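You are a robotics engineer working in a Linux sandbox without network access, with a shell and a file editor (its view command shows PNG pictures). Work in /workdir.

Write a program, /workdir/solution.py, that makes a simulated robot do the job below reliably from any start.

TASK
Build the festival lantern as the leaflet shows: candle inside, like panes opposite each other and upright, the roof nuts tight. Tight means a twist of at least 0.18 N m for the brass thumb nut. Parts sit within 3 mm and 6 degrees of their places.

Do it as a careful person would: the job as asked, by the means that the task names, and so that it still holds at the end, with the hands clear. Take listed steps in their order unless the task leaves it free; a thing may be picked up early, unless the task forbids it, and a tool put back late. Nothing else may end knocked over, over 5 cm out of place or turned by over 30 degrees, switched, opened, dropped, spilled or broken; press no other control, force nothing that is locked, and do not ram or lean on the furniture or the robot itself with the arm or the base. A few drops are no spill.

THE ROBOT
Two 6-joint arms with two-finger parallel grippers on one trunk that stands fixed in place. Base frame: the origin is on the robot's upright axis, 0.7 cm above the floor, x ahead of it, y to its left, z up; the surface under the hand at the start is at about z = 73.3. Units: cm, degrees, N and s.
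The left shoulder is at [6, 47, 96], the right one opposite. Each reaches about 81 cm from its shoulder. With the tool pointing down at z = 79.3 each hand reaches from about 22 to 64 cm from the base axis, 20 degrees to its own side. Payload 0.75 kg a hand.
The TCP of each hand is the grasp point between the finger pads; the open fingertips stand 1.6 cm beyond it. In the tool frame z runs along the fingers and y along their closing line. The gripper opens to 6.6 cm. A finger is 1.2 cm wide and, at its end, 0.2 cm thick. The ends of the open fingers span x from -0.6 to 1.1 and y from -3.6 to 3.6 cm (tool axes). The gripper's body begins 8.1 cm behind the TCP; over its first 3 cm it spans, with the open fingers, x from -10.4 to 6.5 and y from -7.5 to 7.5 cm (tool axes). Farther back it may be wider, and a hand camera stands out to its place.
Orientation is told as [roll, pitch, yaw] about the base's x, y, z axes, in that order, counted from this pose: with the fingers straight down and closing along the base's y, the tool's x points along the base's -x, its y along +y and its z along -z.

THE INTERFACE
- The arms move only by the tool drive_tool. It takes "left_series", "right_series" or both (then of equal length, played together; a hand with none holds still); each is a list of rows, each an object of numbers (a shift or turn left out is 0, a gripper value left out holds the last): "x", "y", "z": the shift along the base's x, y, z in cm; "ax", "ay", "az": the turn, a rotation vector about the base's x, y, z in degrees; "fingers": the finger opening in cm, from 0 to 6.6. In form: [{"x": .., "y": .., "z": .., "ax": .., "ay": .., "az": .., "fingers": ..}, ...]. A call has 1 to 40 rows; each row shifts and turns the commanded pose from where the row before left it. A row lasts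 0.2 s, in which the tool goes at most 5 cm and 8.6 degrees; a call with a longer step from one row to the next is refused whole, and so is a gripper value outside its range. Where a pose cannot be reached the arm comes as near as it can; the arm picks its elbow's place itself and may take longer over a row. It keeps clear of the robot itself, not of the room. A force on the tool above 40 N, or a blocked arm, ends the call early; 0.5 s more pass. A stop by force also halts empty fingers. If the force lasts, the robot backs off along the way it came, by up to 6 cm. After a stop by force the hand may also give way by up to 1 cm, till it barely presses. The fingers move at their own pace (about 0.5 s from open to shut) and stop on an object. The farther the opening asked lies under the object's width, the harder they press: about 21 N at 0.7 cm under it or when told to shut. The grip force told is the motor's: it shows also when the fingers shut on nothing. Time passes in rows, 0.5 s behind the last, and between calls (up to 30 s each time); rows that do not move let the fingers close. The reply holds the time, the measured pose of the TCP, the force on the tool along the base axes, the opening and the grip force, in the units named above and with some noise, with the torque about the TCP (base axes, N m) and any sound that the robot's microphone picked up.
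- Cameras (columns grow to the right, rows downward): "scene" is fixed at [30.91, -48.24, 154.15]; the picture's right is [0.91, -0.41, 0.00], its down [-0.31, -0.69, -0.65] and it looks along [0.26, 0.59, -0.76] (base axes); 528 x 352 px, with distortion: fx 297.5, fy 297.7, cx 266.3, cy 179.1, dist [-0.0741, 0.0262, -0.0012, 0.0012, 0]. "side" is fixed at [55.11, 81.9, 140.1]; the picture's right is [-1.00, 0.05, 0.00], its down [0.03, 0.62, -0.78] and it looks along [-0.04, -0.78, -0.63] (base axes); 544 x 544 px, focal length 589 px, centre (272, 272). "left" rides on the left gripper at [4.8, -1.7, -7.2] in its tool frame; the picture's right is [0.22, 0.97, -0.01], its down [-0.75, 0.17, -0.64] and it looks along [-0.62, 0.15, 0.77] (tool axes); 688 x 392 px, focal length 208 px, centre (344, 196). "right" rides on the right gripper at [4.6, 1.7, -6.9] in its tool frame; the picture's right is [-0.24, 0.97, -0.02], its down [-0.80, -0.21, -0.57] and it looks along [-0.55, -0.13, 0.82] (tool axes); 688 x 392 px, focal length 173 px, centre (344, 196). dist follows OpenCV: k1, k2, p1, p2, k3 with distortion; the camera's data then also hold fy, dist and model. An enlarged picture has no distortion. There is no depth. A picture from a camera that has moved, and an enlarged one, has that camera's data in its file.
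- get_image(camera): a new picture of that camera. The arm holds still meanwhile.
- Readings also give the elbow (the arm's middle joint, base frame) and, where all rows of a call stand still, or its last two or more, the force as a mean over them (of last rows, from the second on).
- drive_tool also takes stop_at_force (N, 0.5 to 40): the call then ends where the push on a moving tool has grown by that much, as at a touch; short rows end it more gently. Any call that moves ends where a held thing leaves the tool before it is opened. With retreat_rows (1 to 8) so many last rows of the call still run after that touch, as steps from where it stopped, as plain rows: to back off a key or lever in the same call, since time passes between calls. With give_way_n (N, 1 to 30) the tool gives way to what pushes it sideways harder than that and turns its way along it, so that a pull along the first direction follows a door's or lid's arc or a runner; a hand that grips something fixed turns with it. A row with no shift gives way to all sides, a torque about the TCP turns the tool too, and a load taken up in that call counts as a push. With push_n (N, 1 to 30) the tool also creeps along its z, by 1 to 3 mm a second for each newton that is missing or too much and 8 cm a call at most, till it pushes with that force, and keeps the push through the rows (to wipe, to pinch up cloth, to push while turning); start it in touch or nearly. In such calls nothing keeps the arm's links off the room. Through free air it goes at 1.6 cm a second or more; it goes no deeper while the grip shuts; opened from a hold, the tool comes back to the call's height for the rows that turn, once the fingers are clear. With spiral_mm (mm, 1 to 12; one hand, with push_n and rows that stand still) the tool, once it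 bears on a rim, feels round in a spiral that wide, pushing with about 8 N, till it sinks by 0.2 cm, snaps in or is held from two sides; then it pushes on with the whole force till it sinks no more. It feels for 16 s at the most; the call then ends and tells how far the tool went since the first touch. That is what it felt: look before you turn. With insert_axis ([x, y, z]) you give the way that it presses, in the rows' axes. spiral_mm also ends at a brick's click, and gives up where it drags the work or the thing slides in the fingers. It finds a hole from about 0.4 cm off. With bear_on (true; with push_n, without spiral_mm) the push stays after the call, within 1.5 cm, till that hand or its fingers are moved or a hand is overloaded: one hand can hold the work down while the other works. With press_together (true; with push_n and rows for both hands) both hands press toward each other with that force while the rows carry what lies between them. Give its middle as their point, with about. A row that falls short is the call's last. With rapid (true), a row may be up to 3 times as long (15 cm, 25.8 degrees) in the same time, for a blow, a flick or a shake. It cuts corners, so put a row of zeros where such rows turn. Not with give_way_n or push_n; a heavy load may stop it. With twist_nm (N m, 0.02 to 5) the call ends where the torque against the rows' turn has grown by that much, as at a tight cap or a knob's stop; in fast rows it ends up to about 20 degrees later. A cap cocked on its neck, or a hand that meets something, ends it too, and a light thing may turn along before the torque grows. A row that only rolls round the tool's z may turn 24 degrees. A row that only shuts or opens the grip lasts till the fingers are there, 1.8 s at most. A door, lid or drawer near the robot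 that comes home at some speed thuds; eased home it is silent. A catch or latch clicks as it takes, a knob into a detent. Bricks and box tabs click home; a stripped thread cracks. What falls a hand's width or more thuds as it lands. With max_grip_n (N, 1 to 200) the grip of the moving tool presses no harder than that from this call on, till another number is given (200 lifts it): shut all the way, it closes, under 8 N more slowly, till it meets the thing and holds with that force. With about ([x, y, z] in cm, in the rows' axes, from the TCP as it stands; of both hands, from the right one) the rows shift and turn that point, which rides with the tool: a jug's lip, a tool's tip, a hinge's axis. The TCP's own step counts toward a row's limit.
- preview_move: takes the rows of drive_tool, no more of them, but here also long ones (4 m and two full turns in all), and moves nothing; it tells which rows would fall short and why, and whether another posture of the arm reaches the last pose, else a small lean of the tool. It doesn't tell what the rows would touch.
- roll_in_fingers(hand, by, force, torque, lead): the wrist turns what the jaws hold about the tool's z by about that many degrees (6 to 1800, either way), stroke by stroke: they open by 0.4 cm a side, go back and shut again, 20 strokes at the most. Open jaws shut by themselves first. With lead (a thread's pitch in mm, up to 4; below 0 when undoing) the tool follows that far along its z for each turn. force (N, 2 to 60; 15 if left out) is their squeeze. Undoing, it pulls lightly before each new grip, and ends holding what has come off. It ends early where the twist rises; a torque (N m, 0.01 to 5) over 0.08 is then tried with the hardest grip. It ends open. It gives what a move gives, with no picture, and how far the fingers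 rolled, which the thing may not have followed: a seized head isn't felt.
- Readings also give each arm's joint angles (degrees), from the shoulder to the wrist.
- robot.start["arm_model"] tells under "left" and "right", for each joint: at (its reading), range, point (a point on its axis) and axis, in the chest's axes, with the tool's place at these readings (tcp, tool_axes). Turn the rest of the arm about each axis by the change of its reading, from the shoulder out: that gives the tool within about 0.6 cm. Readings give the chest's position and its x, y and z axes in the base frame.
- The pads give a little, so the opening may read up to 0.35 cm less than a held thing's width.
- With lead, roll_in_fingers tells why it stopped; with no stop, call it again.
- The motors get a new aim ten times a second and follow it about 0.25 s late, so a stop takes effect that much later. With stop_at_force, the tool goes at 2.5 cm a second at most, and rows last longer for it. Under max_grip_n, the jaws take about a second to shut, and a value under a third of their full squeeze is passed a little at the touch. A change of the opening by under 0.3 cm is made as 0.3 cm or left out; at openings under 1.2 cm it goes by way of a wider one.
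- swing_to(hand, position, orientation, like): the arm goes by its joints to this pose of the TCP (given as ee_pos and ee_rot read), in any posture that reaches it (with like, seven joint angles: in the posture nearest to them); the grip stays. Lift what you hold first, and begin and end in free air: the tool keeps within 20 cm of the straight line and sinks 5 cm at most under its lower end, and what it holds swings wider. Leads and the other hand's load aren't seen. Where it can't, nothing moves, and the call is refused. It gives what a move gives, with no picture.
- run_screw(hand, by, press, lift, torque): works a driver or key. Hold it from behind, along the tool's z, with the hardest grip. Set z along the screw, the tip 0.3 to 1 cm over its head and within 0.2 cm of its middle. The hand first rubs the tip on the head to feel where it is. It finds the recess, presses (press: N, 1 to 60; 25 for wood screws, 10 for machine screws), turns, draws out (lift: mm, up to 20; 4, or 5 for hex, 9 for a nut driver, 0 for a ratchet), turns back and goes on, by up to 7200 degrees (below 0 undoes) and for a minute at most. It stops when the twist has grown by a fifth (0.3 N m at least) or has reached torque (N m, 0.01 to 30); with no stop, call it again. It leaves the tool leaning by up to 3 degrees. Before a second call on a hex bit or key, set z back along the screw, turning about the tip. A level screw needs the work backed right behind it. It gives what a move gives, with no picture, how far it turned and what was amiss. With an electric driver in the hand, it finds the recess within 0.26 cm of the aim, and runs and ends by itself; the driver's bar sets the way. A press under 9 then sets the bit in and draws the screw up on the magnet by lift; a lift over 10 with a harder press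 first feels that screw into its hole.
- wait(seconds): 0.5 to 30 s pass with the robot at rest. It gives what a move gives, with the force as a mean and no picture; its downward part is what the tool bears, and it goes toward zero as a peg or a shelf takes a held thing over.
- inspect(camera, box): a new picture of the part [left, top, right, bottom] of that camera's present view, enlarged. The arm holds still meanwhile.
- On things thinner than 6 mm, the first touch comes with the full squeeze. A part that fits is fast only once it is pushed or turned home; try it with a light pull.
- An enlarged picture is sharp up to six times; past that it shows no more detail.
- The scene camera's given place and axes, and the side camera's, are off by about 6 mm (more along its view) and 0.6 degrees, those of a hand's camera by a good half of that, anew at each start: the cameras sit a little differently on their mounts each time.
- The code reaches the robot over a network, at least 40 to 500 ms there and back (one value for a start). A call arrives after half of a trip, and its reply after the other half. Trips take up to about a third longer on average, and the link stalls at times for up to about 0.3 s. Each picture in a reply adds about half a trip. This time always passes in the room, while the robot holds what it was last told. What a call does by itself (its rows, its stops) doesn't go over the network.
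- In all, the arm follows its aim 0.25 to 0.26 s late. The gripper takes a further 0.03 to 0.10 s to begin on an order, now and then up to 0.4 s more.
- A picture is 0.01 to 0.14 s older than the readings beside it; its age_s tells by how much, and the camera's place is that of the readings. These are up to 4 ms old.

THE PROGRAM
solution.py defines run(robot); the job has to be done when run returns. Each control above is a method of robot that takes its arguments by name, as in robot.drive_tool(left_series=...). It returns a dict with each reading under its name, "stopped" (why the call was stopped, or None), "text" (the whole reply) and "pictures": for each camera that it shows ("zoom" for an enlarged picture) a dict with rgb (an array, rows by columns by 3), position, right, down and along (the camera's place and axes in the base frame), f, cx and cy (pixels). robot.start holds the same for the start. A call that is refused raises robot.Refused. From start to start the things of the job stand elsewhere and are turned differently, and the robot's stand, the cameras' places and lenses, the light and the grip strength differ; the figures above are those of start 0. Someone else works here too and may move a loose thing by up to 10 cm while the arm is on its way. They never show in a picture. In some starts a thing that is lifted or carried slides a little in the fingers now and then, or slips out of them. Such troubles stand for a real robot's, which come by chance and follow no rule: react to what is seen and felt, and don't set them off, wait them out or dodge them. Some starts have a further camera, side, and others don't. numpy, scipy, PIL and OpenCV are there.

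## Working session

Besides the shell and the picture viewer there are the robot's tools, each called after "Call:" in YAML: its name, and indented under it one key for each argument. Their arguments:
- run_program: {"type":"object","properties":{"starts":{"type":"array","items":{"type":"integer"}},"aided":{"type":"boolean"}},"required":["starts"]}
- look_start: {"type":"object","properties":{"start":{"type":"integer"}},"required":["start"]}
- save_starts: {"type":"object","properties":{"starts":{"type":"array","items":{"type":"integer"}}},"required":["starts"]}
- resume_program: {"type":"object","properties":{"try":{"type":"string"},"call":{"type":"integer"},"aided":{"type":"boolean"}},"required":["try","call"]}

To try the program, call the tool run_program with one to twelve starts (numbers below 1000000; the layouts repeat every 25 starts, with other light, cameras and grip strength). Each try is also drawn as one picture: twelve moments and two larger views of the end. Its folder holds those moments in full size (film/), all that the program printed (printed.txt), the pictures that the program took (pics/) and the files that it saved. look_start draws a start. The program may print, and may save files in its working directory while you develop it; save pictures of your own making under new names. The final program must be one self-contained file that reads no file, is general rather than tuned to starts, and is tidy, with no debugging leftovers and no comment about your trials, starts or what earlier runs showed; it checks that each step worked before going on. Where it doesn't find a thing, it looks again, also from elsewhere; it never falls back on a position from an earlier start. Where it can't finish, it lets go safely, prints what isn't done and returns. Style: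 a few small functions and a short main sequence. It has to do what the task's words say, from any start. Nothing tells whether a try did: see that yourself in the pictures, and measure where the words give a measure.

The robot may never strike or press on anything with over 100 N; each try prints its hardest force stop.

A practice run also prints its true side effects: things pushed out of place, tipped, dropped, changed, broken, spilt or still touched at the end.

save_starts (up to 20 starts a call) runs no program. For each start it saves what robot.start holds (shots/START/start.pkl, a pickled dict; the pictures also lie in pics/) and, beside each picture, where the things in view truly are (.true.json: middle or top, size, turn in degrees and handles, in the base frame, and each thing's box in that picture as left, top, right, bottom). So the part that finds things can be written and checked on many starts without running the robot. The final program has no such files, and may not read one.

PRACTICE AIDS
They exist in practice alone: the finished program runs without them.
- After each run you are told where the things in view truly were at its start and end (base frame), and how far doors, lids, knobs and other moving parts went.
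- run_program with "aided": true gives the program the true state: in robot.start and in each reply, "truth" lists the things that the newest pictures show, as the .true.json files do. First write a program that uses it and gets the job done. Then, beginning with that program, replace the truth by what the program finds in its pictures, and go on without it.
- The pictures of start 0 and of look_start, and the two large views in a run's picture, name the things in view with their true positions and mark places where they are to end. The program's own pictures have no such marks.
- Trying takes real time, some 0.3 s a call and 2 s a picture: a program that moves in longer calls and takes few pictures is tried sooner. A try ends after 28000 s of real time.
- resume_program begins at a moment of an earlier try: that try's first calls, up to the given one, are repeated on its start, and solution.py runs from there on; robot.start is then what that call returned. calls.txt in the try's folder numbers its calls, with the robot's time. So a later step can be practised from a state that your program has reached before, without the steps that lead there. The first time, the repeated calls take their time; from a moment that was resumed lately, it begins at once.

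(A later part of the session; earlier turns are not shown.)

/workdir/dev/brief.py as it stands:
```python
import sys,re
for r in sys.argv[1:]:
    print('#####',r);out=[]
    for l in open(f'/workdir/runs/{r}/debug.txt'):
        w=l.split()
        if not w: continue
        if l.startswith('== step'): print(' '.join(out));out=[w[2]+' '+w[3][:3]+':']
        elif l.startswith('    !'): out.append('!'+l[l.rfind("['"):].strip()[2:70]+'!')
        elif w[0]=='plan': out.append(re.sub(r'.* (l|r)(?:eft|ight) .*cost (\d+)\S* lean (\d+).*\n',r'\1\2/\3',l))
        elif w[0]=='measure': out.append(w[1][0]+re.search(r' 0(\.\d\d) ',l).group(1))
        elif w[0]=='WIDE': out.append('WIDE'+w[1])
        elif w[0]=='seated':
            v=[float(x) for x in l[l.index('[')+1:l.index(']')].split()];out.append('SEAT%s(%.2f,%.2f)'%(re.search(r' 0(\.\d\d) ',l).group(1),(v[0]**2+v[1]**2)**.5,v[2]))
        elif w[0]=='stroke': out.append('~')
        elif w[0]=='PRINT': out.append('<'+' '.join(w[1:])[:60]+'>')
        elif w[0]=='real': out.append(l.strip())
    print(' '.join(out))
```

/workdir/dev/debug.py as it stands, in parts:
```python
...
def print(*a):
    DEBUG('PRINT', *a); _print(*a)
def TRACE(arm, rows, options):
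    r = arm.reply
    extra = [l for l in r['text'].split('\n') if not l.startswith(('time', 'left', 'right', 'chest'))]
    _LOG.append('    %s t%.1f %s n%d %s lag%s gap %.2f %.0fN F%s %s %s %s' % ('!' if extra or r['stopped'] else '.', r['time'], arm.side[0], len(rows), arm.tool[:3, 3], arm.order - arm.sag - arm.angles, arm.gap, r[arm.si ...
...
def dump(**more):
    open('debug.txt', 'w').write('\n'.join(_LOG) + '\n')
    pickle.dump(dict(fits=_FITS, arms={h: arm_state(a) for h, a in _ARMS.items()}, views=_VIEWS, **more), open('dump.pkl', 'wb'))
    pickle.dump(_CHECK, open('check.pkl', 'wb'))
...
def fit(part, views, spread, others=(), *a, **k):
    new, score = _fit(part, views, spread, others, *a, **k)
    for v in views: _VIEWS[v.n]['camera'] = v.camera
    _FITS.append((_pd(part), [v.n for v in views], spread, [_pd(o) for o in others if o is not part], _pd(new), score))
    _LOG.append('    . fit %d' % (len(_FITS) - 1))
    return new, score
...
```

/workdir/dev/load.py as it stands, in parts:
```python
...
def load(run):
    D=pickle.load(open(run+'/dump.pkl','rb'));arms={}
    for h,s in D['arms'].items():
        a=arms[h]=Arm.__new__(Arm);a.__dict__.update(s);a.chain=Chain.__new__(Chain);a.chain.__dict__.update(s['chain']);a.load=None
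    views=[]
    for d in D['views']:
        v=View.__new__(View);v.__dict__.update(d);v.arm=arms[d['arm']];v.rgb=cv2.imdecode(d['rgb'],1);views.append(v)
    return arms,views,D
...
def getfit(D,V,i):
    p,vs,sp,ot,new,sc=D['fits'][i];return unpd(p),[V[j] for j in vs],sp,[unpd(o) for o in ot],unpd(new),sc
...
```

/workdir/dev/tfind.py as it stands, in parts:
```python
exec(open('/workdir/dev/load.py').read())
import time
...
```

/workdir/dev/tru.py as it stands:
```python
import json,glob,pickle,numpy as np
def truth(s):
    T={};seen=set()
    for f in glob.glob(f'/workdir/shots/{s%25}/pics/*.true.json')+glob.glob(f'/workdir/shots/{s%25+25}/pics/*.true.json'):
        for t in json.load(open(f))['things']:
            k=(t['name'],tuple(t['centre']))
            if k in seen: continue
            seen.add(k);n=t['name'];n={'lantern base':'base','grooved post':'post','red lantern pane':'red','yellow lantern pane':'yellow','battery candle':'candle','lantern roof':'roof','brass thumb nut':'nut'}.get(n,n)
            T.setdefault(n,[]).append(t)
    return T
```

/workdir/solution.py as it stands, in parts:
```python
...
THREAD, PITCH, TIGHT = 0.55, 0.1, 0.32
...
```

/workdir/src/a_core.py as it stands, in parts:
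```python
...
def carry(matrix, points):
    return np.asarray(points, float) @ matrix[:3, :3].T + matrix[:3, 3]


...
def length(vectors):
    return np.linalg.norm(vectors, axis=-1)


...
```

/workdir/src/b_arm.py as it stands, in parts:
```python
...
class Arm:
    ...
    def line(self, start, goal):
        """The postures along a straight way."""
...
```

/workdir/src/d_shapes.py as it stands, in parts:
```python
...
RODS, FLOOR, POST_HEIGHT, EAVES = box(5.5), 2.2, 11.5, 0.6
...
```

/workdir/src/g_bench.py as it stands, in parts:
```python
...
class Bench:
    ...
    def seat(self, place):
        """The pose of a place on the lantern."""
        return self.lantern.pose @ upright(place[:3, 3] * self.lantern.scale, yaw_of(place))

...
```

Call:
run_program:
  starts: [0,11,13,14,15,17,20,21]

```text
start 0: the program ran to its end; ended at 3452 s after 1765 calls; force stops 0; side effects: lantern nut1 is still touched; picture: runs/042_start0/film.png
truly, at the start (base frame, cm): lantern base middle [59.2, 9.7, 80.8], turned -99.0 degrees; grooved post middle [47.3, 45.4, 80.0], turned 91.0 degrees; grooved post middle [54.0, 45.9, 80.0], turned -35.0 degrees; grooved post middle [59.1, 42.8, 80.0], turned -69.0 degrees; grooved post middle [64.3, 43.8, 80.0], turned -117.0 degrees; red lantern pane middle [49.1, 30.9, 79.9], turned -83.0 degrees; yellow lantern pane middle [60.9, 32.2, 79.9], turned -83.0 degrees; red lantern pane middle [55.0, 31.6, 79.9], turned -83.0 degrees; yellow lantern pane middle [66.8, 32.9, 79.9], turned -83.0 degrees; battery candle middle [56.8, -27.2, 76.9], turned 111.0 degrees; lantern roof middle [62.1, -13.7, 76.3], turned -94.0 degrees; brass thumb nut middle [46.4, -4.9, 74.2], turned 81.0 degrees; brass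 thumb nut middle [47.5, -10.3, 74.2], turned 72.0 degrees; brass thumb nut middle [41.1, -15.6, 74.2], turned 49.0 degrees; brass thumb nut middle [47.2, -27.4, 74.2], turned 61.0 degrees; pine parts board middle [57.7, 36.4, 74.8], turned -83.0 degrees
truly, at the end (base frame, cm): lantern base middle [30.0, 6.4, 80.8], turned -120.0 degrees; grooved post middle [31.9, -1.1, 81.2], turned -120.0 degrees; grooved post middle [22.5, 4.4, 81.2], turned -30.0 degrees; grooved post middle [37.4, 8.3, 81.2], turned -122.0 degrees; grooved post middle [28.0, 13.8, 81.2], turned -120.0 degrees; red lantern pane middle [32.8, 11.1, 81.1], turned -30.0 degrees; yellow lantern pane middle [25.2, 9.1, 81.1], turned -120.0 degrees; red lantern pane middle [27.3, 1.6, 81.1], turned -30.0 degrees; yellow lantern pane middle [34.6, 3.6, 81.1], turned 60.0 degrees; battery candle middle [31.8, 7.1, 78.3], turned 126.0 degrees; lantern roof middle [30.1, 6.4, 89.8], turned -30.0 degrees; brass thumb nut middle [31.9, -1.1, 88.4], turned 73.0 degrees; brass thumb nut middle [28.4, 14.1, 89.7], turned 73.0 degrees; brass thumb nut middle [37.4, 8.3, 88.4], turned -127.0 degrees; brass thumb nut middle [47.2, -27.4, 74.2], turned 61.0 degrees; pine parts board middle [58.1, 36.4, 74.8], turned -83.0 degrees
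Mishap: the nut does not go in.
Mishap: the nut does not go in.
Mishap: the nut does not go in.
Mishap: the nut does not go in.
Mishap: the nut does not go in.
Not built in: nut, nut

start 11: the program ran to its end; ended at 4814 s after 2263 calls; force stops 0; side effects: none; picture: runs/042_start11/film.png
truly, at the start (base frame, cm): lantern base middle [58.2, -16.2, 81.2], turned -85.0 degrees; grooved post middle [40.7, 20.8, 80.3], turned 81.0 degrees; grooved post middle [46.9, 19.5, 80.3], turned -100.0 degrees; grooved post middle [51.5, 19.9, 80.3], turned -86.0 degrees; grooved post middle [57.4, 21.4, 80.3], turned -63.0 degrees; red lantern pane middle [42.1, 7.4, 80.3], turned -85.0 degrees; yellow lantern pane middle [48.4, 8.0, 80.3], turned -85.0 degrees; red lantern pane middle [54.7, 8.5, 80.3], turned -85.0 degrees; yellow lantern pane middle [61.1, 9.1, 80.3], turned -85.0 degrees; battery candle middle [53.9, -40.6, 77.0], turned 119.0 degrees; lantern roof middle [67.4, -40.7, 76.3], turned -63.0 degrees; brass thumb nut middle [66.1, -27.5, 74.1], turned 78.0 degrees; brass thumb nut middle [48.1, -35.2, 74.1], turned 49.0 degrees; brass thumb nut middle [49.4, -50.9, 74.1], turned 114.0 degrees; brass thumb nut middle [41.9, -47.8, 74.1], turned 108.0 degrees; pine parts board middle [50.9, 13.0, 74.7], turned -85.0 degrees
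truly, at the end (base frame, cm): lantern base middle [26.6, 0.3, 81.2], turned -104.0 degrees; grooved post middle [22.3, 7.3, 81.6], turned -15.0 degrees; grooved post middle [33.6, 4.6, 81.6], turned 166.0 degrees; grooved post middle [19.5, -4.0, 81.6], turned 166.0 degrees; grooved post middle [30.9, -6.7, 81.6], turned -103.0 degrees; red lantern pane middle [27.9, 5.9, 81.5], turned -13.0 degrees; yellow lantern pane middle [20.9, 1.5, 81.5], turned -103.0 degrees; red lantern pane middle [25.3, -5.4, 81.5], turned -13.0 degrees; yellow lantern pane middle [32.2, -1.1, 81.5], turned -103.0 degrees; battery candle middle [26.6, 0.2, 79.4], turned -164.0 degrees; lantern roof middle [26.7, 0.3, 90.9], turned -14.0 degrees; brass thumb nut middle [66.1, -27.5, 74.1], turned 78.0 degrees; brass thumb nut middle [30.8, -6.8, 89.3], turned -38.0 degrees; brass thumb nut middle [33.6, 4.6, 89.3], turned 59.0 degrees; brass thumb nut middle [47.9, -47.2, 74.1], turned 104.0 degrees; small socket wheel middle [22.2, 43.3, 74.8], turned -95.0 degrees
Mishap: the right arm was stopped: stopped in row 12 (right hand): the held thing left the tool; the commanded pose is now the measured one.
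Mishap: the nut is not where it was.
Mishap: the nut does not go in.
Mishap: the nut does not go in.
Mishap: the nut does not go in.
Mishap: the nut does not go in.
Mishap: the nut does not go in.
Not built in: nut, nut

start 13: the program ran to its end; ended at 1214 s after 614 calls; force stops 0; side effects: none; picture: runs/042_start13/film.png
truly, at the start (base frame, cm): lantern base middle [59.5, 8.8, 80.6], turned -72.0 degrees; grooved post middle [45.2, 40.7, 79.8], turned 85.0 degrees; grooved post middle [49.7, 42.6, 79.8], turned 98.0 degrees; grooved post middle [53.3, 38.8, 79.8], turned -119.0 degrees; grooved post middle [60.9, 38.0, 79.8], turned -90.0 degrees; red lantern pane middle [42.0, 30.8, 79.8], turned -105.0 degrees; yellow lantern pane middle [52.8, 28.0, 79.8], turned -105.0 degrees; red lantern pane middle [47.4, 29.4, 79.8], turned -105.0 degrees; yellow lantern pane middle [58.2, 26.6, 79.8], turned -105.0 degrees; battery candle middle [51.0, -19.7, 77.0], turned 78.0 degrees; lantern roof middle [61.8, -7.9, 76.4], turned -77.0 degrees; brass thumb nut middle [42.2, 5.6, 74.4], turned 109.0 degrees; brass thumb nut middle [51.1, -11.9, 74.4], turned 76.0 degrees; brass thumb nut middle [41.5, -8.0, 74.4], turned 69.0 degrees; brass thumb nut middle [56.2, -28.0, 74.4], turned 77.0 degrees; pine parts board middle [51.0, 32.8, 75.0], turned -105.0 degrees
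truly, at the end (base frame, cm): lantern base middle [29.4, 6.8, 80.6], turned -41.0 degrees; grooved post middle [36.6, 7.2, 80.9], turned 49.0 degrees; grooved post middle [22.2, 6.3, 80.9], turned 49.0 degrees; grooved post middle [29.8, -0.4, 80.9], turned -132.0 degrees; grooved post middle [28.9, 14.0, 80.9], turned -132.0 degrees; red lantern pane middle [40.6, 33.8, 79.8], turned -113.0 degrees; yellow lantern pane middle [50.5, 29.8, 79.8], turned -113.0 degrees; red lantern pane middle [45.0, 30.3, 78.9], turned 157.0 degrees; yellow lantern pane middle [55.6, 27.7, 79.8], turned -113.0 degrees; battery candle middle [29.4, 6.7, 79.0], turned 96.0 degrees; lantern roof middle [61.8, -7.9, 76.4], turned -77.0 degrees; brass thumb nut middle [30.3, 28.9, 74.4], turned 93.0 degrees; brass thumb nut middle [51.1, -11.9, 74.4], turned 76.0 degrees; brass thumb nut middle [41.5, -8.0, 74.4], turned 69.0 degrees; brass thumb nut middle [56.2, -28.0, 74.4], turned 77.0 degrees; yellow walnut dish middle [50.5, -53.9, 75.4], turned -158.0 degrees
Mishap: the red pane is not where it was.
Mishap: the red pane is not where it was.
Mishap: the red pane is not where it was.
Mishap: the red pane is not where it was.
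Mishap: the red pane is not where it was.
Not built in: red pane, red pane, yellow pane, yellow pane, roof, nut, nut, nut, nut

start 14: the program ran to its end; ended at 2306 s after 1128 calls; force stops 0; side effects: none; picture: runs/042_start14/film.png
truly, at the start (base frame, cm): lantern base middle [58.0, 10.0, 82.6], turned -73.0 degrees; grooved post middle [45.4, 40.9, 81.7], turned -80.0 degrees; grooved post middle [52.0, 43.4, 81.7], turned -7.0 degrees; grooved post middle [60.1, 41.3, 81.7], turned 179.0 degrees; grooved post middle [65.9, 41.0, 81.7], turned 140.0 degrees; red lantern pane middle [48.2, 28.6, 81.6], turned -85.0 degrees; yellow lantern pane middle [61.0, 29.7, 81.6], turned -85.0 degrees; red lantern pane middle [54.6, 29.1, 81.6], turned -85.0 degrees; yellow lantern pane middle [67.4, 30.2, 81.6], turned -85.0 degrees; battery candle middle [73.1, -25.3, 78.4], turned 125.0 degrees; lantern roof middle [63.9, -10.3, 77.7], turned -81.0 degrees; brass thumb nut middle [46.0, -4.0, 75.4], turned 143.0 degrees; brass thumb nut middle [52.1, -13.0, 75.4], turned 71.0 degrees; brass thumb nut middle [48.6, -20.1, 75.4], turned 80.0 degrees; brass thumb nut middle [55.6, -24.9, 75.4], turned 91.0 degrees; small socket wheel middle [26.2, 79.2, 76.1], turned -80.0 degrees
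truly, at the end (base frame, cm): lantern base middle [28.7, 4.7, 82.6], turned -56.0 degrees; grooved post middle [20.5, 6.3, 83.0], turned -146.0 degrees; grooved post middle [36.9, 3.2, 83.0], turned -56.0 degrees; grooved post middle [30.3, 13.0, 83.0], turned 124.0 degrees; grooved post middle [27.2, -3.5, 83.0], turned 124.0 degrees; red lantern pane middle [25.5, 9.7, 82.9], turned -146.0 degrees; yellow lantern pane middle [23.9, 1.4, 82.9], turned -56.0 degrees; red lantern pane middle [32.1, -0.1, 82.9], turned -146.0 degrees; yellow lantern pane middle [33.6, 8.2, 82.9], turned 124.0 degrees; battery candle middle [28.8, 4.8, 80.7], turned 27.0 degrees; lantern roof middle [28.7, 4.8, 92.4], turned -56.0 degrees; brass thumb nut middle [31.1, -26.0, 75.4], turned 84.0 degrees; brass thumb nut middle [36.9, 3.2, 91.6], turned 62.0 degrees; brass thumb nut middle [34.3, 0.4, 90.8], turned -175.0 degrees; brass thumb nut middle [55.6, -24.9, 75.4], turned 91.0 degrees; white melon seed dish middle [50.6, -41.1, 76.2], turned 28.0 degrees
Mishap: the nut does not go in.
Mishap: the right arm was stopped: stopped in row 8 (right hand): the arm was blocked; the commanded pose is now the measured one.
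Mishap: the right arm was stopped: stopped in row 4 (right hand): the held thing left the tool; the commanded pose is now the measured one.
Mishap: the nut does not go in.
Mishap: the right arm was stopped: stopped in row 5 (right hand): the held thing left the tool; the commanded pose is now the measured one.
Not built in: nut, nut, nut, nut

start 15: the program ran to its end; ended at 4501 s after 2097 calls; force stops 1, the hardest at 44 N; side effects: none; picture: runs/042_start15/film.png
truly, at the start (base frame, cm): lantern base middle [55.6, -12.4, 80.6], turned -123.0 degrees; grooved post middle [40.6, 26.6, 79.8], turned 173.0 degrees; grooved post middle [45.8, 28.0, 79.8], turned -14.0 degrees; grooved post middle [51.9, 26.6, 79.8], turned -107.0 degrees; grooved post middle [58.7, 23.0, 79.8], turned 63.0 degrees; red lantern pane middle [40.4, 15.8, 79.7], turned -97.0 degrees; yellow lantern pane middle [46.1, 15.1, 79.7], turned -97.0 degrees; red lantern pane middle [51.7, 14.3, 79.7], turned -97.0 degrees; yellow lantern pane middle [57.4, 13.6, 79.7], turned -97.0 degrees; battery candle middle [59.0, -50.5, 76.8], turned 101.0 degrees; lantern roof middle [57.8, -36.1, 76.2], turned -89.0 degrees; brass thumb nut middle [37.9, -22.8, 74.2], turned 117.0 degrees; brass thumb nut middle [38.0, -28.7, 74.2], turned 86.0 degrees; brass thumb nut middle [31.7, -38.4, 74.2], turned 52.0 degrees; brass thumb nut middle [45.4, -47.2, 74.2], turned 115.0 degrees; white melon seed dish middle [45.8, -62.8, 75.2], turned 9.0 degrees
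truly, at the end (base frame, cm): lantern base middle [25.4, -0.4, 80.6], turned 161.0 degrees; grooved post middle [22.2, 6.2, 80.9], turned 161.0 degrees; grooved post middle [32.1, 2.8, 80.9], turned -19.0 degrees; grooved post middle [28.7, -7.1, 80.9], turned -109.0 degrees; grooved post middle [18.7, -3.7, 80.9], turned -19.0 degrees; red lantern pane middle [30.4, -2.1, 80.9], turned -109.0 degrees; yellow lantern pane middle [27.1, 4.5, 80.9], turned -19.0 degrees; red lantern pane middle [20.4, 1.2, 80.9], turned -109.0 degrees; yellow lantern pane middle [23.6, -5.4, 80.9], turned -19.0 degrees; battery candle middle [25.4, -0.4, 78.9], turned 173.0 degrees; lantern roof middle [25.4, -0.5, 89.3], turned -19.0 degrees; brass thumb nut middle [32.1, 2.8, 87.8], turned 79.0 degrees; brass thumb nut middle [28.7, -7.1, 87.8], turned 57.0 degrees; brass thumb nut middle [22.1, 4.8, 88.0], turned -71.0 degrees; brass thumb nut middle [18.8, -3.7, 87.8], turned 148.0 degrees; small socket wheel middle [30.6, 59.4, 75.0], turned -114.0 degrees
Mishap: the base is not where it was.
Mishap: the right arm was stopped: stopped in row 5 (right hand): the held thing left the tool; the commanded pose is now the measured one.
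Mishap: the right arm was stopped: stopped in row 7 (right hand): the force on the tool passed its limit at 44 N (the readings are from after the stop); the commanded pose is now the measured one.
Mishap: the nut is not where it was.
Mishap: the nut is not where it was.
Mishap: the nut is not where it was.
Mishap: no hand can take the nut there.
Mishap: the nut is not where it was.
Not built in: nut

start 17: the program ran to its end; ended at 1904 s after 816 calls; force stops 0; side effects: none; picture: runs/042_start17/film.png
truly, at the start (base frame, cm): lantern base middle [54.6, -0.3, 81.1], turned -101.0 degrees; grooved post middle [51.2, 33.8, 80.2], turned -10.0 degrees; grooved post middle [55.4, 36.3, 80.2], turned -40.0 degrees; grooved post middle [62.4, 33.6, 80.2], turned 97.0 degrees; grooved post middle [70.2, 35.1, 80.2], turned -120.0 degrees; red lantern pane middle [49.8, 22.4, 80.1], turned -98.0 degrees; yellow lantern pane middle [60.0, 20.5, 80.1], turned -85.0 degrees; red lantern pane middle [56.1, 21.5, 80.1], turned -98.0 degrees; yellow lantern pane middle [68.7, 19.8, 80.1], turned -98.0 degrees; battery candle middle [55.3, -39.1, 76.9], turned 66.0 degrees; lantern roof middle [62.6, -24.2, 76.2], turned -88.0 degrees; brass thumb nut middle [39.5, -7.9, 74.0], turned 132.0 degrees; brass thumb nut middle [51.4, -20.7, 74.0], turned 108.0 degrees; brass thumb nut middle [44.8, -23.5, 74.0], turned 107.0 degrees; brass thumb nut middle [48.9, -40.9, 74.0], turned 43.0 degrees; small socket wheel middle [35.9, 67.0, 74.8], turned -130.0 degrees
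truly, at the end (base frame, cm): lantern base middle [30.1, 5.7, 81.1], turned -73.0 degrees; grooved post middle [37.5, 1.9, 81.5], turned -73.0 degrees; grooved post middle [22.9, 9.6, 81.5], turned -73.0 degrees; grooved post middle [34.0, 13.0, 81.5], turned 19.0 degrees; grooved post middle [26.3, -1.6, 81.5], turned -163.0 degrees; red lantern pane middle [28.5, 11.3, 81.4], turned 17.0 degrees; yellow lantern pane middle [24.7, 3.9, 81.4], turned 107.0 degrees; red lantern pane middle [32.0, 0.1, 81.4], turned 17.0 degrees; yellow lantern pane middle [72.7, 16.6, 75.2], turned -94.0 degrees; battery candle middle [30.1, 5.7, 79.2], turned 110.0 degrees; lantern roof middle [62.6, -24.2, 76.2], turned -88.0 degrees; brass thumb nut middle [29.6, -25.6, 74.0], turned -19.0 degrees; brass thumb nut middle [51.4, -20.7, 74.0], turned 108.0 degrees; brass thumb nut middle [44.8, -23.5, 74.0], turned 107.0 degrees; brass thumb nut middle [48.9, -40.9, 74.0], turned 43.0 degrees; white melon seed dish middle [47.9, -55.0, 74.8], turned -2.0 degrees
Mishap: the left arm was stopped: stopped in row 6 (left hand): the held thing left the tool; the commanded pose is now the measured one.
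Mishap: the left arm was stopped: stopped in row 7 (left hand): the held thing left the tool; the commanded pose is now the measured one.
Mishap: the fingers missed the yellow pane.
Mishap: the yellow pane is not where it was.
Mishap: no hand can take the yellow pane there.
Not built in: yellow pane, roof, nut, nut, nut, nut

start 20: the program ran to its end; ended at 647 s after 326 calls; force stops 0; side effects: none; picture: runs/042_start20/film.png
truly, at the start (base frame, cm): lantern base middle [55.9, -0.3, 80.7], turned -119.0 degrees; grooved post middle [49.0, 40.2, 79.8], turned -72.0 degrees; grooved post middle [56.0, 40.7, 79.8], turned -112.0 degrees; grooved post middle [60.2, 38.8, 79.8], turned -13.0 degrees; grooved post middle [67.4, 37.5, 79.8], turned 36.0 degrees; red lantern pane middle [47.1, 28.1, 79.8], turned -105.0 degrees; yellow lantern pane middle [58.7, 25.0, 79.8], turned -105.0 degrees; red lantern pane middle [52.9, 26.6, 79.8], turned -105.0 degrees; yellow lantern pane middle [64.6, 23.5, 79.8], turned -105.0 degrees; battery candle middle [63.8, -39.5, 76.7], turned 71.0 degrees; lantern roof middle [59.4, -27.1, 76.1], turned -86.0 degrees; brass thumb nut middle [42.6, -9.1, 74.0], turned 53.0 degrees; brass thumb nut middle [48.8, -17.1, 74.0], turned 64.0 degrees; brass thumb nut middle [34.2, -22.0, 74.0], turned 62.0 degrees; brass thumb nut middle [50.9, -40.4, 74.0], turned 55.0 degrees; small socket wheel middle [37.4, 65.3, 74.8], turned -70.0 degrees
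truly, at the end (base frame, cm): lantern base middle [55.9, -0.3, 80.7], turned -119.0 degrees; grooved post middle [49.0, 40.2, 79.8], turned -72.0 degrees; grooved post middle [56.0, 40.7, 79.8], turned -112.0 degrees; grooved post middle [60.2, 38.8, 79.8], turned -13.0 degrees; grooved post middle [67.4, 37.5, 79.8], turned 36.0 degrees; red lantern pane middle [47.1, 28.1, 79.8], turned -105.0 degrees; yellow lantern pane middle [58.7, 25.0, 79.8], turned -105.0 degrees; red lantern pane middle [52.9, 26.6, 79.8], turned -105.0 degrees; yellow lantern pane middle [64.6, 23.5, 79.8], turned -105.0 degrees; battery candle middle [63.8, -39.5, 76.7], turned 71.0 degrees; lantern roof middle [59.4, -27.1, 76.1], turned -86.0 degrees; brass thumb nut middle [42.6, -9.1, 74.0], turned 53.0 degrees; brass thumb nut middle [48.8, -17.1, 74.0], turned 64.0 degrees; brass thumb nut middle [34.2, -22.0, 74.0], turned 62.0 degrees; brass thumb nut middle [50.9, -40.4, 74.0], turned 55.0 degrees; white melon seed dish middle [45.7, -47.7, 74.8], turned -12.0 degrees
Mishap: the right hand cannot reach [41. -3. 93.].
Mishap: the right hand cannot reach [41. -3. 93.].
Mishap: the right hand cannot reach [41. -3. 93.].
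Mishap: the right hand cannot reach [41. -3. 93.].
Mishap: the right hand cannot reach [41. -3. 93.].
Not built in: candle, post, post, post, post, red pane, red pane, yellow pane, yellow pane, roof, nut, nut, nut, nut

start 21: the program ran to its end; ended at 2126 s after 1249 calls; force stops 0; side effects: none; picture: runs/042_start21/film.png
truly, at the start (base frame, cm): lantern base middle [62.8, 12.7, 81.5], turned -56.0 degrees; grooved post middle [41.4, 40.7, 80.7], turned 124.0 degrees; grooved post middle [44.6, 44.5, 80.7], turned -21.0 degrees; grooved post middle [50.3, 41.1, 80.7], turned 82.0 degrees; grooved post middle [58.1, 40.9, 80.7], turned 34.0 degrees; red lantern pane middle [40.2, 30.0, 80.6], turned -89.0 degrees; yellow lantern pane middle [52.3, 30.3, 80.6], turned -89.0 degrees; red lantern pane middle [46.3, 30.1, 80.6], turned -89.0 degrees; yellow lantern pane middle [58.3, 30.4, 80.6], turned -89.0 degrees; battery candle middle [60.9, -28.4, 77.6], turned 126.0 degrees; lantern roof middle [65.3, -14.5, 76.9], turned -69.0 degrees; brass thumb nut middle [39.9, 1.1, 74.8], turned 97.0 degrees; brass thumb nut middle [48.8, -13.6, 74.8], turned 61.0 degrees; brass thumb nut middle [49.3, -21.1, 74.8], turned 67.0 degrees; brass thumb nut middle [38.7, -19.0, 74.8], turned 94.0 degrees; pine parts board middle [49.0, 34.7, 75.4], turned -89.0 degrees
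truly, at the end (base frame, cm): lantern base middle [31.9, 5.2, 81.5], turned -56.0 degrees; grooved post middle [24.3, 6.8, 81.9], turned 34.0 degrees; grooved post middle [30.4, -2.4, 81.9], turned -56.0 degrees; grooved post middle [39.6, 3.7, 81.9], turned 124.0 degrees; grooved post middle [33.5, 12.9, 81.9], turned -54.0 degrees; red lantern pane middle [28.9, 9.8, 81.8], turned -147.0 degrees; yellow lantern pane middle [27.4, 2.1, 81.8], turned -56.0 degrees; red lantern pane middle [35.0, 0.7, 81.8], turned 34.0 degrees; yellow lantern pane middle [36.6, 8.2, 81.8], turned -57.0 degrees; battery candle middle [31.9, 5.3, 79.8], turned 146.0 degrees; lantern roof middle [32.0, 5.2, 90.7], turned -56.0 degrees; brass thumb nut middle [49.0, 13.5, 74.8], turned 135.0 degrees; brass thumb nut middle [48.8, -13.6, 74.8], turned 61.0 degrees; brass thumb nut middle [49.3, -21.1, 74.8], turned 67.0 degrees; brass thumb nut middle [38.7, -19.0, 74.8], turned 94.0 degrees; white melon seed dish middle [49.4, -37.0, 75.7], turned 21.0 degrees
Mishap: the nut does not go in.
Mishap: the nut does not go in.
Mishap: the nut does not go in.
Mishap: the left arm was stopped: stopped in row 9 (left hand): the held thing left the tool; the commanded pose is now the measured one.
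Mishap: the nut does not go in.
Not built in: nut, nut, nut, nut
```

```bash
cd /workdir; awk 'NR%8==1' /tmp/mem.log | head; pkill -f 'sleep 120'; python3 dev/brief.py 042_start{0,11,13,14,15,21} | sed 's/ [a-z]\.[4-9][0-9]//g; s/Mishap: the//g; s/stopped in row [0-9]* ([a-z]* hand)//g; s/; the c[a-z ]*//g' | cut -c1-260 | awk '{ if (length($0)<50 && $0 !~ /###/) printf "%s | ", $0; else print }' | sed 's/SEAT//g; s/(0\.0[0-9],-*0\.0[0-9])//g'
```

```text
12:34:53 355 1.30
12:50:54 1745 0.49
13:06:54 1684 0.15
13:22:54 1100 0.02
13:38:54 1231 0.04
13:54:54 975 0.08
14:10:54 1027 0.27
##### 042_start0
b.60 | 0 can: r3/0 .51(0.11,-0.06) | 1 pos: l10/5 .70 | 2 pos: l1/0 .73 | 3 pos: l1/0 .60 | 4 pos: l2/0 .59 | 5 red: l3/0 .68 | 6 red: l3/0 WIDE0.56 .62 | 7 yel: l4/0 WIDE0.77 .79 | 8 yel: l34/5 .61 | 9 roo: r22/20 .66 | 10 nut: r0/0 ~ ~ ~ ~ ~ ~ ~ ~ .69 | 11 nut: r15/10 ~ ~ ~ ~ ~ ~ ~ ~ .62 | 12 nut: r15/15 < nut does not go in.> | 13 nut: WIDE0.51 WIDE0.49 < nut does not go in.> | 14 nut: WIDE0.51 WIDE0.49 WIDE0.48 WIDE0.53 < nut does not go in.>
15 nut: WIDE0.52 < nut does not go in.> | 16 nut: WIDE0.52 WIDE0.50 WIDE0.49 < nut does not go in.> <Not built in: nut, nut> !stops so far: 1', ': the arm was blocke! real 4484
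##### 042_start11
b.65 !: the held thing left the tool! < right arm was stopped: stopped in row 12 (right >
0 can: r24/0 .48 | 1 pos: l25/20 .69 | 2 pos: l2/0 .65 | 3 pos: l1/0 .62 | 4 pos: l1/0 .52 | 5 red: l2/0 .52 | 6 red: l24/15 WIDE0.67 b.38 .55 | 7 yel: l2/0 .55 | 8 yel: l66/30 .69 | 9 roo: r10/10 .62 | 10 nut: r0/0 ~ ~ ~ ~ ~ ~ ~ ~ .64 | 11 nut: r5/5 n.01 < nut is not where it was.> | 12 nut: r11/5 ~ ~ ~ ~ ~ ~ ~ ~ .62 | 13 nut: r12/0 < nut does not go in.> | 14 nut: < nut does not go in.> | 15 nut: < nut does not go in.> | 16 nut: < nut does not go in.> | 17 nut: < nut does not go in.> <Not built in: nut, nut> real 5742
##### 042_start13
l10/0 | 0 can: r17/0 .51(0.07,-0.12) | 1 pos: l0/0 WIDE0.16 WIDE0.26 .72 | 2 pos: l0/0 WIDE0.74 .75 | 3 pos: l1/0 WIDE0.29 .71 | 4 pos: l1/0 WIDE0.35 .77 | 5 red: l4/0 WIDE0.07 WIDE0.35 r.38 r.26 < red pane is not where it was.>
6 red: r.21 < red pane is not where it was.> | 7 red: r.25 < red pane is not where it was.> | 8 red: r.20 < red pane is not where it was.> | 9 red: r.20 < red pane is not where it was.> <Not built in: red pane, red pane, yellow pane, yellow pane, > real 1197
##### 042_start14
r2/0 | 0 can: r40/35 r31/0 .47 | 1 pos: l0/0 .68 | 2 pos: l0/0 .63 | 3 pos: l1/0 .55 | 4 pos: l12/10 .62 | 5 red: l4/0 .67 | 6 red: l4/0 WIDE0.51 .63 | 7 yel: l2/0 .73 | 8 yel: l50/10 .74 | 9 roo: r31/30 .59(0.10,0.05) | 10 nut: r15/15 WIDE0.59 WIDE0.61 < nut does not go in.> !stops so far: 1', ': the arm was blocke! < right arm was stopped: stopped in row 8 (right h> !stops so far: 1']! !stops so far: 1']! !stops so far: 1']! !stops so far: 1']! !stops so far: 1']! !stops so 
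11 nut: !stops so far: 1']! !stops so far: 1']! !stops so far: 1']! !stops so far: 1']! !stops so far: 1']! !stops so far: 1']! !stops so far: 1']! !stops so far: 1']! !stops so far: 1']! !stops so far: 1']! !stops so far: 1']! !stops so far: 1']! !stops so fa
12 nut: r10/10 !stops so far: 1']! !stops so far: 1']! !stops so far: 1']! !stops so far: 1']! !stops so far: 1']! !stops so far: 1']! !stops so far: 1']! !stops so far: 1']! !stops so far: 1']! !stops so far: 1']! !stops so far: 1']! !stops so far: 1']! !stop
13 nut: !stops so far: 1']! !stops so far: 1']! !stops so far: 1']! !stops so far: 1']! !stops so far: 1']! !stops so far: 1']! WIDE0.66 !stops so far: 1']! !stops so far: 1']! !stops so far: 1']! !stops so far: 1']! !stops so far: 1']! !stops so far: 1']! !st
##### 042_start15
r5/0 | 0 can: r10/0 .54(0.10,-0.03) | 1 pos: l1/0 .56 | 2 pos: l12/10 .76 | 3 pos: l1/0 .73 | 4 pos: l1/0 .68 | 5 red: l3/0 WIDE0.52 .63 | 6 red: l3/0 WIDE0.51 .74 | 7 yel: l2/0 .74 | 8 yel: l24/15 WIDE0.53 WIDE0.57 WIDE0.53 .77
9 roo: r0/0 .66 | 10 nut: r0/0 b.36 b.37 b.22 < base is not where it was.> !: the held thing left the tool! < right arm was stopped: stopped in row 5 (right h>
11 nut: r1/0 WIDE0.49 !stops so far: 1, the hardest at 44 N', 'stopped in row 7 (right hand! < right arm was stopped: stopped in row 7 (right h> !stops so far: 1, the hardest at 44 N']! !stops so far: 1, the hardest at 44 N']! !stops so far: 1, the hardest at 
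12 nut: !stops so far: 1, the hardest at 44 N']! !stops so far: 1, the hardest at 44 N']! !stops so far: 1, the hardest at 44 N']! !stops so far: 1, the hardest at 44 N']! !stops so far: 1, the hardest at 44 N']! !stops so far: 1, the hardest at 44 N']! WIDE0.
13 nut: r0/0 !stops so far: 1, the hardest at 44 N']! !stops so far: 1, the hardest at 44 N']! !stops so far: 1, the hardest at 44 N']! !stops so far: 1, the hardest at 44 N']! !stops so far: 1, the hardest at 44 N']! !stops so far: 1, the hardest at 44 N']! !
14 nut: r0/0 !stops so far: 1, the hardest at 44 N']! !stops so far: 1, the hardest at 44 N']! !stops so far: 1, the hardest at 44 N']! !stops so far: 1, the hardest at 44 N']! !stops so far: 1, the hardest at 44 N']! !stops so far: 1, the hardest at 44 N']! !
15 nut: l33/0 !stops so far: 1, the hardest at 44 N']! !stops so far: 1, the hardest at 44 N']! !stops so far: 1, the hardest at 44 N']! !stops so far: 1, the hardest at 44 N']! !stops so far: 1, the hardest at 44 N']! n.31 < nut is not where it was.> !stops s
16 nut: l5/5 !stops so far: 1, the hardest at 44 N']! !stops so far: 1, the hardest at 44 N']! !stops so far: 1, the hardest at 44 N']! !stops so far: 1, the hardest at 44 N']! !stops so far: 1, the hardest at 44 N']! n.24 < nut is not where it was.> !stops so
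17 nut: l51/5 !stops so far: 1, the hardest at 44 N']! !stops so far: 1, the hardest at 44 N']! !stops so far: 1, the hardest at 44 N']! !stops so far: 1, the hardest at 44 N']! !stops so far: 1, the hardest at 44 N']! n.30 < nut is not where it was.> !stops s
18 nut: <Mishap: no hand can take the nut there.> !stops so far: 1, the hardest at 44 N']! !stops so far: 1, the hardest at 44 N']! !stops so far: 1, the hardest at 44 N']! !stops so far: 1, the hardest at 44 N']! !stops so far: 1, the hardest at 44 N']! !stop
19 nut: l5/5 !stops so far: 1, the hardest at 44 N']! !stops so far: 1, the hardest at 44 N']! !stops so far: 1, the hardest at 44 N']! !stops so far: 1, the hardest at 44 N']! !stops so far: 1, the hardest at 44 N']! n.25 < nut is not where it was.> <Not buil
##### 042_start21
l1/0 | 0 can: r1/0 .44 | 1 pos: l2/0 .73 | 2 pos: l1/0 .69 | 3 pos: l1/0 .70 | 4 pos: l6/5 .61 | 5 red: l4/0 .59 | 6 red: l5/0 .70 | 7 yel: l2/0 .78 | 8 yel: l2/0 .80 | 9 roo: r27/25 .73 | 10 nut: l1/0 < nut does not go in.> | 11 nut: < nut does not go in.> | 12 nut: WIDE0.72 < nut does not go in.> !heard: thud', ': the held thing left the! < left arm was stopped: stopped in row 9 (left han>
13 nut: l11/0 WIDE0.64 < nut does not go in.> <Not built in: nut, nut, nut, nut> real 2307
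```

```bash
cd /workdir && sed -i "s/'right', 'chest'))\]/'right', 'chest', 'stops so'))]/" dev/debug.py; sed -i "s/    elif l.startswith('    !'):/    elif l.startswith('    !') and not re.search(r\"\\\\['stops so far[^']*'\\\\]\",l):/" dev/brief.py
cat > dev/nutlog.py <<'E'
import sys,re
for r in sys.argv[2:]:
    on=False;out=[];n=0
    for l in open(f'/workdir/runs/{r}/debug.txt'):
        w=l.split()
        if not w: continue
        num=lambda: [float(x) for x in l[l.index('[')+1:l.index(']')].split()]
        if l.startswith('== step'):
            on=w[3]=='nut'
        if not on: continue
        if w[0]=='plan': n=0;print('\n',r,w[2],w[w.index('lean')+1],end='')
        if w[:2]==['.','fit']: f=w[2]
        if w[:2]==['measure','base']: b=num();ba=w[2]
        if w[:2]==['measure','nut']: m=num();ma=w[2]
        if w[0]=='seen':
            n+=1
            if n<=int(sys.argv[1]): print('\n  f%s base %s %.2f %.2f %.2f nut %s %.2f %.2f %.2f r%.1f %.1f |'%(f,ba,*b[:3],ma,*m[:5]),end='')
        if w[0]=='down' and n<=int(sys.argv[1]): v=num();print(' (%.2f %.2f %.2f %.0f)'%(*v,float(w[-1])),end='')
E
python3 dev/nutlog.py 3 042_start{0,11,14,15,21}
```

```text
 042_start0 right 0.00
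  f142 base 0.54 0.02 0.09 -0.01 nut 0.56 0.02 -0.04 -0.01 r-0.0 0.0 | (0.03 0.12 0.44 2) (0.06 0.17 0.44 6)
  f148 base 0.53 0.05 0.07 -0.01 nut 0.52 0.02 -0.00 -0.02 r0.0 -0.0 | (0.02 0.01 0.44 -0) (0.05 -0.08 0.14 3) (0.07 -0.04 0.09 10)
 042_start0 right 10.00
  f165 base 0.64 0.06 0.02 -0.01 nut 0.66 0.04 -0.01 0.04 r-0.1 -0.1 | (-0.02 0.01 0.20 2) (-0.02 0.01 0.20 1) (-0.01 0.03 0.19 6)
 042_start0 right 15.00
  f182 base 0.54 0.12 0.10 -0.02 nut 0.68 0.01 0.02 -0.00 r0.1 0.1 | (0.08 0.07 0.56 -0) (0.10 0.12 0.56 6)
  f188 base 0.52 0.12 0.11 -0.02 nut 0.69 -0.01 0.01 -0.03 r-0.0 0.0 | (0.06 0.12 0.52 2) (0.05 0.21 0.54 3) (0.18 0.43 0.43 7)
  f194 base 0.55 0.13 0.09 -0.02 nut 0.58 0.03 0.02 0.03 r-0.2 -0.1 | (-0.05 0.06 0.46 0) (-0.12 0.09 0.21 7)
 042_start11 right 0.00
  f218 base 0.51 0.03 0.09 -0.00 nut 0.71 0.01 0.02 0.14 r0.2 -0.2 | (0.01 0.01 0.42 2) (0.03 0.03 0.18 2) (0.05 0.04 0.17 12)
 042_start11 right 5.00
 042_start11 right 5.00
  f243 base 0.63 0.07 0.08 -0.02 nut 0.71 0.04 0.07 0.07 r0.2 -0.1 | (0.05 -0.00 0.52 -0) (0.08 0.08 0.53 4) (0.11 0.13 0.49 7)
  f249 base 0.64 0.10 0.09 0.00 nut 0.69 0.03 -0.04 0.08 r-0.4 0.2 | (-0.09 -0.06 0.28 -0) (-0.09 -0.05 0.28 5)
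  f255 base 0.62 0.07 0.09 0.01 nut 0.66 -0.04 0.01 -0.03 r0.5 -0.1 | (-0.10 -0.04 0.26 8)
 042_start11 right 0.00
  f296 base 0.59 0.14 0.09 0.03 nut 0.77 0.03 -0.06 0.17 r0.4 -0.1 | (0.02 0.06 0.58 2) (0.03 0.09 0.58 4)
  f302 base 0.59 0.12 0.08 0.03 nut 0.77 -0.03 -0.00 -0.01 r0.2 -0.1 | (0.10 -0.02 0.82 -0) (0.07 -0.10 0.58 9)
  f308 base 0.62 0.14 0.08 0.02 nut 0.77 0.03 0.01 0.02 r0.2 -0.1 | (-0.03 -0.08 0.54 -1) (0.00 0.10 0.56 2) (0.00 0.11 0.55 13)
 042_start14 right 15.00
  f279 base 0.72 0.24 0.10 -0.00 nut 0.69 -0.07 -0.05 0.07 r0.1 -0.2 | (0.08 0.03 0.50 10)
  f285 base 0.70 0.22 0.12 -0.01 nut 0.69 -0.04 0.02 0.07 r0.1 0.2 | (0.18 -0.12 0.45 -2) (0.12 -0.04 0.32 8)
  f291 base 0.64 0.07 0.09 -0.00 nut 0.71 -0.17 -0.09 -0.03 r0.5 -4.1 | (-0.04 0.02 0.60 2) (-0.01 -0.05 0.26 0) (0.00 -0.03 0.25 12)
 042_start14 right 10.00
  f438 base 0.60 0.13 -0.01 0.01 nut 0.69 -0.10 -0.03 -0.12 r-0.1 -0.2 | (-0.05 0.04 0.34 -0) (-0.05 0.05 0.34 3) (-0.03 0.06 0.33 10)
  f444 base 0.63 0.12 -0.01 -0.00 nut 0.67 0.01 -0.01 -0.04 r0.0 -0.1 | (0.01 0.07 0.45 3) (0.02 0.09 0.40 4) (0.02 0.09 0.38 5)
  f450 base 0.63 0.08 -0.02 -0.08 nut 0.64 -0.13 -0.04 -0.11 r0.1 -0.1 | (-0.11 0.03 0.28 1) (-0.12 0.04 0.27 -2) (-0.11 0.04 0.27 2) (-0.09 0.06 0.26 12)
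 042_start15 right 0.00
  f170 base 0.55 -0.27 0.03 -0.01 nut 0.74 -0.07 -0.04 -0.03 r-0.1 0.1 | (0.07 -0.03 0.57 5)
  f176 base 0.53 -0.26 0.01 -0.01 nut 0.77 -0.05 -0.02 0.04 r-0.1 0.1 | (0.04 -0.01 0.64 5)
  f182 base 0.55 -0.28 0.05 -0.01 nut 0.76 -0.03 0.01 0.00 r-0.1 0.1 | (-0.05 -0.12 0.35 8)
 042_start15 right 0.00
  f295 base 0.56 -0.07 0.06 0.01 nut 0.70 0.05 -0.03 0.16 r0.0 0.2 | (0.04 0.26 1.36 7)
  f301 base 0.55 -0.07 0.07 0.01 nut 0.76 0.32 0.04 0.72 r0.1 -0.2 |
  f308 base 0.54 -0.14 0.05 -0.01 nut 0.72 -0.00 -0.03 -1.82 r-0.5 -0.5 | (0.03 0.03 0.41 9)
 042_start15 right 0.00
  f337 base 0.55 -0.06 0.01 0.01 nut 0.73 0.02 0.01 0.01 r0.0 0.0 | (0.05 -0.01 0.40 1) (0.09 0.00 0.21 4)
  f343 base 0.56 -0.08 0.02 0.03 nut 0.71 -0.04 -0.02 0.00 r-0.1 0.1 | (0.04 0.02 0.48 2) (0.05 0.05 0.34 2) (0.08 0.03 0.20 10)
  f349 base 0.56 -0.06 0.01 0.00 nut 0.70 0.02 0.01 -0.05 r0.1 0.2 | (0.03 0.05 0.41 1) (0.03 0.06 0.16 3) (0.04 0.07 0.15 11)
 042_start15 right 0.00
  f366 base 0.60 -0.02 0.01 -0.01 nut 0.74 -0.00 0.01 -0.06 r-0.0 -0.1 | (-0.05 0.04 0.42 -1) (0.01 0.14 0.37 10)
  f372 base 0.61 -0.01 0.02 -0.02 nut 0.72 0.01 -0.01 -0.02 r-0.1 -0.1 | (0.13 -0.13 0.06 -5) (0.17 -0.05 0.32 0) (0.19 -0.05 0.05 3) (0.23 0.03 0.03 10)
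 042_start15 left 0.00
 042_start15 left 5.00
 042_start15 left 5.00
 042_start15 left 5.00
 042_start21 left 0.00
  f158 base 0.73 -0.01 0.02 -0.02 nut 0.76 0.00 0.03 0.08 r-0.3 0.0 | (-0.05 0.06 0.25 1) (-0.02 0.02 0.24 9)
  f164 base 0.72 0.03 0.06 -0.03 nut 0.76 0.02 0.01 -0.00 r-0.3 0.1 | (-0.03 0.01 0.28 -3) (-0.03 0.01 0.27 -0) (0.00 -0.01 0.26 11)
  f170 base 0.73 0.03 0.02 -0.02 nut 0.74 -0.00 0.02 -0.01 r-0.5 0.0 | (0.08 -0.12 0.55 1) (0.11 -0.14 0.49 12)
 042_start21 left 0.00
  f313 base 0.76 0.03 -0.03 -0.01 nut 0.74 0.03 0.06 0.05 r-0.2 0.0 | (0.02 0.09 0.53 -4) (0.05 -0.05 0.49 6)
  f319 base 0.74 0.04 -0.02 -0.00 nut 0.73 -0.04 0.01 0.03 r-0.1 0.0 | (-0.01 -0.06 0.56 1) (0.00 -0.07 0.55 6)
  f325 base 0.73 0.05 -0.01 -0.03 nut 0.75 0.01 -0.01 -0.01 r-0.1 0.0 | (0.04 0.01 0.55 3) (0.10 -0.08 0.46 9)
```

```bash
cd /workdir && cat > dev/nutfit.py <<'E'
exec(open('/workdir/dev/load.py').read())
R=[]
for r in ['042_start%d'%s for s in (0,11,14,15,21)]:
    A,V,D=load('runs/'+r);on=False;att=0;fits=[];cur=None;k=0
    for l in open(f'runs/{r}/debug.txt'):
        w=l.split()
        if l.startswith('== step'): on=w[3]=='nut';att=-1
        if not on or not w: continue
        if w[0]=='plan': k+=1
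        if w[:2]==['.','fit']: f=int(w[2])
        if w[0]=='seen':
            att+=1;cur=dict(run=r,k=k,att=att,f=f,down=[]);R.append(cur)
            seen=np.array([float(x) for x in l[l.index('[')+1:l.index(']')].split()])
            L0,vs,_,ot,L1,_=getfit(D,V,f-3);N0,_,_,_,N1,_=getfit(D,V,f-1)
            rod=min(RODS,key=lambda q:length(carry(L1.placed,(*q,0))[:2]-N1.spot));seat=lambda L:carry(L.placed,(*rod,FLOOR+POST_HEIGHT+EAVES+THREAD))
            L2,a=fit(L1,vs,np.array((.25,.25,.3,.4,.4,1,0)),ot,40)
            cur.update(seen=seen,tool=vs[0].tool,cam=vs[0].camera,obs=seat(L0),own=seat(L1),free=seat(L2),a=a,nut=N1.pose,scale=L1.scale,side=vs[0].arm.side)
            for v in vs: v.__dict__.pop('edges',0)
        if w[0]=='down' and cur:
            d=0.12*(att>1)*np.array([np.cos(2.4*att),np.sin(2.4*att),0]);cur['down'].append(np.r_[d+[float(x) for x in l[l.index('[')+1:l.index(']')].split()],float(w[-1])])
    del A,V,D
pickle.dump(R,open('/tmp/nut.pkl','wb'))
E
OMP_NUM_THREADS=1 python3 dev/nutfit.py; cat > /tmp/t.py <<'E'
import pickle,numpy as np,cv2,itertools
np.set_printoptions(suppress=True,precision=2)
R=[r for r in pickle.load(open('/tmp/nut.pkl','rb')) if r['down']]
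for key,g in itertools.groupby(R,lambda r:(r['run'][9:],r['k'])):
    g=list(g);m=lambda f:np.median([f(r) for r in g],0)
    print(key,g[0]['side'][0],'%.3f'%g[0]['scale'],len(g),'own-obs',m(lambda r:r['own']-r['obs']),'free-obs',m(lambda r:r['free']-r['obs']),'ray',m(lambda r:r['nut'][:3,3]-r['cam'][:3,3]),' '.join('%.0f'%(100*r['down'][-1][2]) for r in g[:14]))
im=np.full((800,1200,3),255,np.uint8)
for j,mode in enumerate(('own','free','obs')):
  for r in R:
    if np.degrees(np.arccos(r['nut'][2,2]))>5: continue
    e=r['down'][-1][:3]+r['own']-r[mode];ray=(r['nut'][:3,3]-r['cam'][:3,3])[:2];u=ray/np.linalg.norm(ray);v=np.array([-u[1],u[0]])
    c=(0,160,0) if r['down'][-1][2]<.37 else (0,0,255)
    cv2.circle(im,(int(200+400*j+400*e[:2]@u),int(200-400*e[:2]@v)),3,c,-1)
    cv2.circle(im,(int(20+400*j+600*np.hypot(*e[:2])),int(700-400*e[2])),3,c,-1)
  for q in (40,80): cv2.circle(im,(200+400*j,200),q,(0,0,0),1)
for z in (0,.2,.4,.6): cv2.line(im,(0,int(700-400*z)),(1200,int(700-400*z)),(180,180,180))
cv2.imwrite('/tmp/s.png',im)
E
python3 /tmp/t.py
```

```text
('0', 1) r 0.990 2 own-obs [ 0.07  0.07 -0.  ] free-obs [ 0.09  0.07 -0.03] ray [ 3.    3.06 -8.17] 44 9
('0', 2) r 0.990 1 own-obs [ 0.09  0.01 -0.03] free-obs [ 0.1   0.02 -0.04] ray [-1.82 -2.2  -8.84] 19
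('0', 3) r 0.990 40 own-obs [ 0.19  0.03 -0.03] free-obs [ 0.2   0.04 -0.07] ray [ 4.49  4.47 -6.35] 56 43 21 52 50 50 51 21 69 80 83 81 77 68
('11', 1) r 1.061 1 own-obs [0.09 0.13 0.01] free-obs [0.1  0.14 0.02] ray [ 4.2   4.07 -9.44] 17
('11', 3) r 1.061 7 own-obs [0.12 0.06 0.  ] free-obs [ 0.13  0.07 -0.01] ray [ 4.68  4.51 -8.8 ] 49 28 26 53 21 47 16
('11', 4) r 1.061 40 own-obs [0.15 0.05 0.03] free-obs [0.17 0.07 0.06] ray [ 3.22  4.93 -9.12] 58 58 55 54 58 56 56 57 51 65 27 54 58 54
('14', 1) r 1.076 10 own-obs [ 0.1   0.14 -0.01] free-obs [ 0.1   0.15 -0.03] ray [ 4.18  4.72 -7.59] 50 32 25 59 72 35 32 37 25 31
('14', 2) r 1.076 12 own-obs [ 0.11  0.14 -0.02] free-obs [ 0.11  0.16 -0.05] ray [ 4.56  4.14 -8.13] 33 38 26 41 48 37 71 30 32 26 28 27
('15', 1) r 0.958 5 own-obs [ 0.14  0.18 -0.01] free-obs [0.15 0.17 0.  ] ray [ 1.73  5.04 -8.51] 57 64 35 30 48
('15', 2) r 0.958 4 own-obs [0.11 0.07 0.  ] free-obs [0.12 0.08 0.01] ray [ 2.36  4.3  -8.78] 136 41 37 -38
('15', 3) r 0.958 3 own-obs [0.04 0.07 0.01] free-obs [0.04 0.07 0.02] ray [ 3.45  3.95 -8.54] 21 20 15
('15', 4) r 0.958 2 own-obs [ 0.01  0.05 -0.02] free-obs [ 0.02  0.06 -0.06] ray [ 2.55  4.78 -8.52] 37 3
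('21', 1) l 1.004 24 own-obs [-0.01 -0.03 -0.02] free-obs [-0.   -0.04 -0.04] ray [  3.47  -3.19 -10.12] 24 26 49 26 27 54 28 55 23 49 52 29 47 46
('21', 2) l 1.004 8 own-obs [ 0.04  0.01 -0.03] free-obs [ 0.05 -0.   -0.05] ray [ 4.03 -3.86 -9.51] 49 55 46 28 31 54 26 14
```

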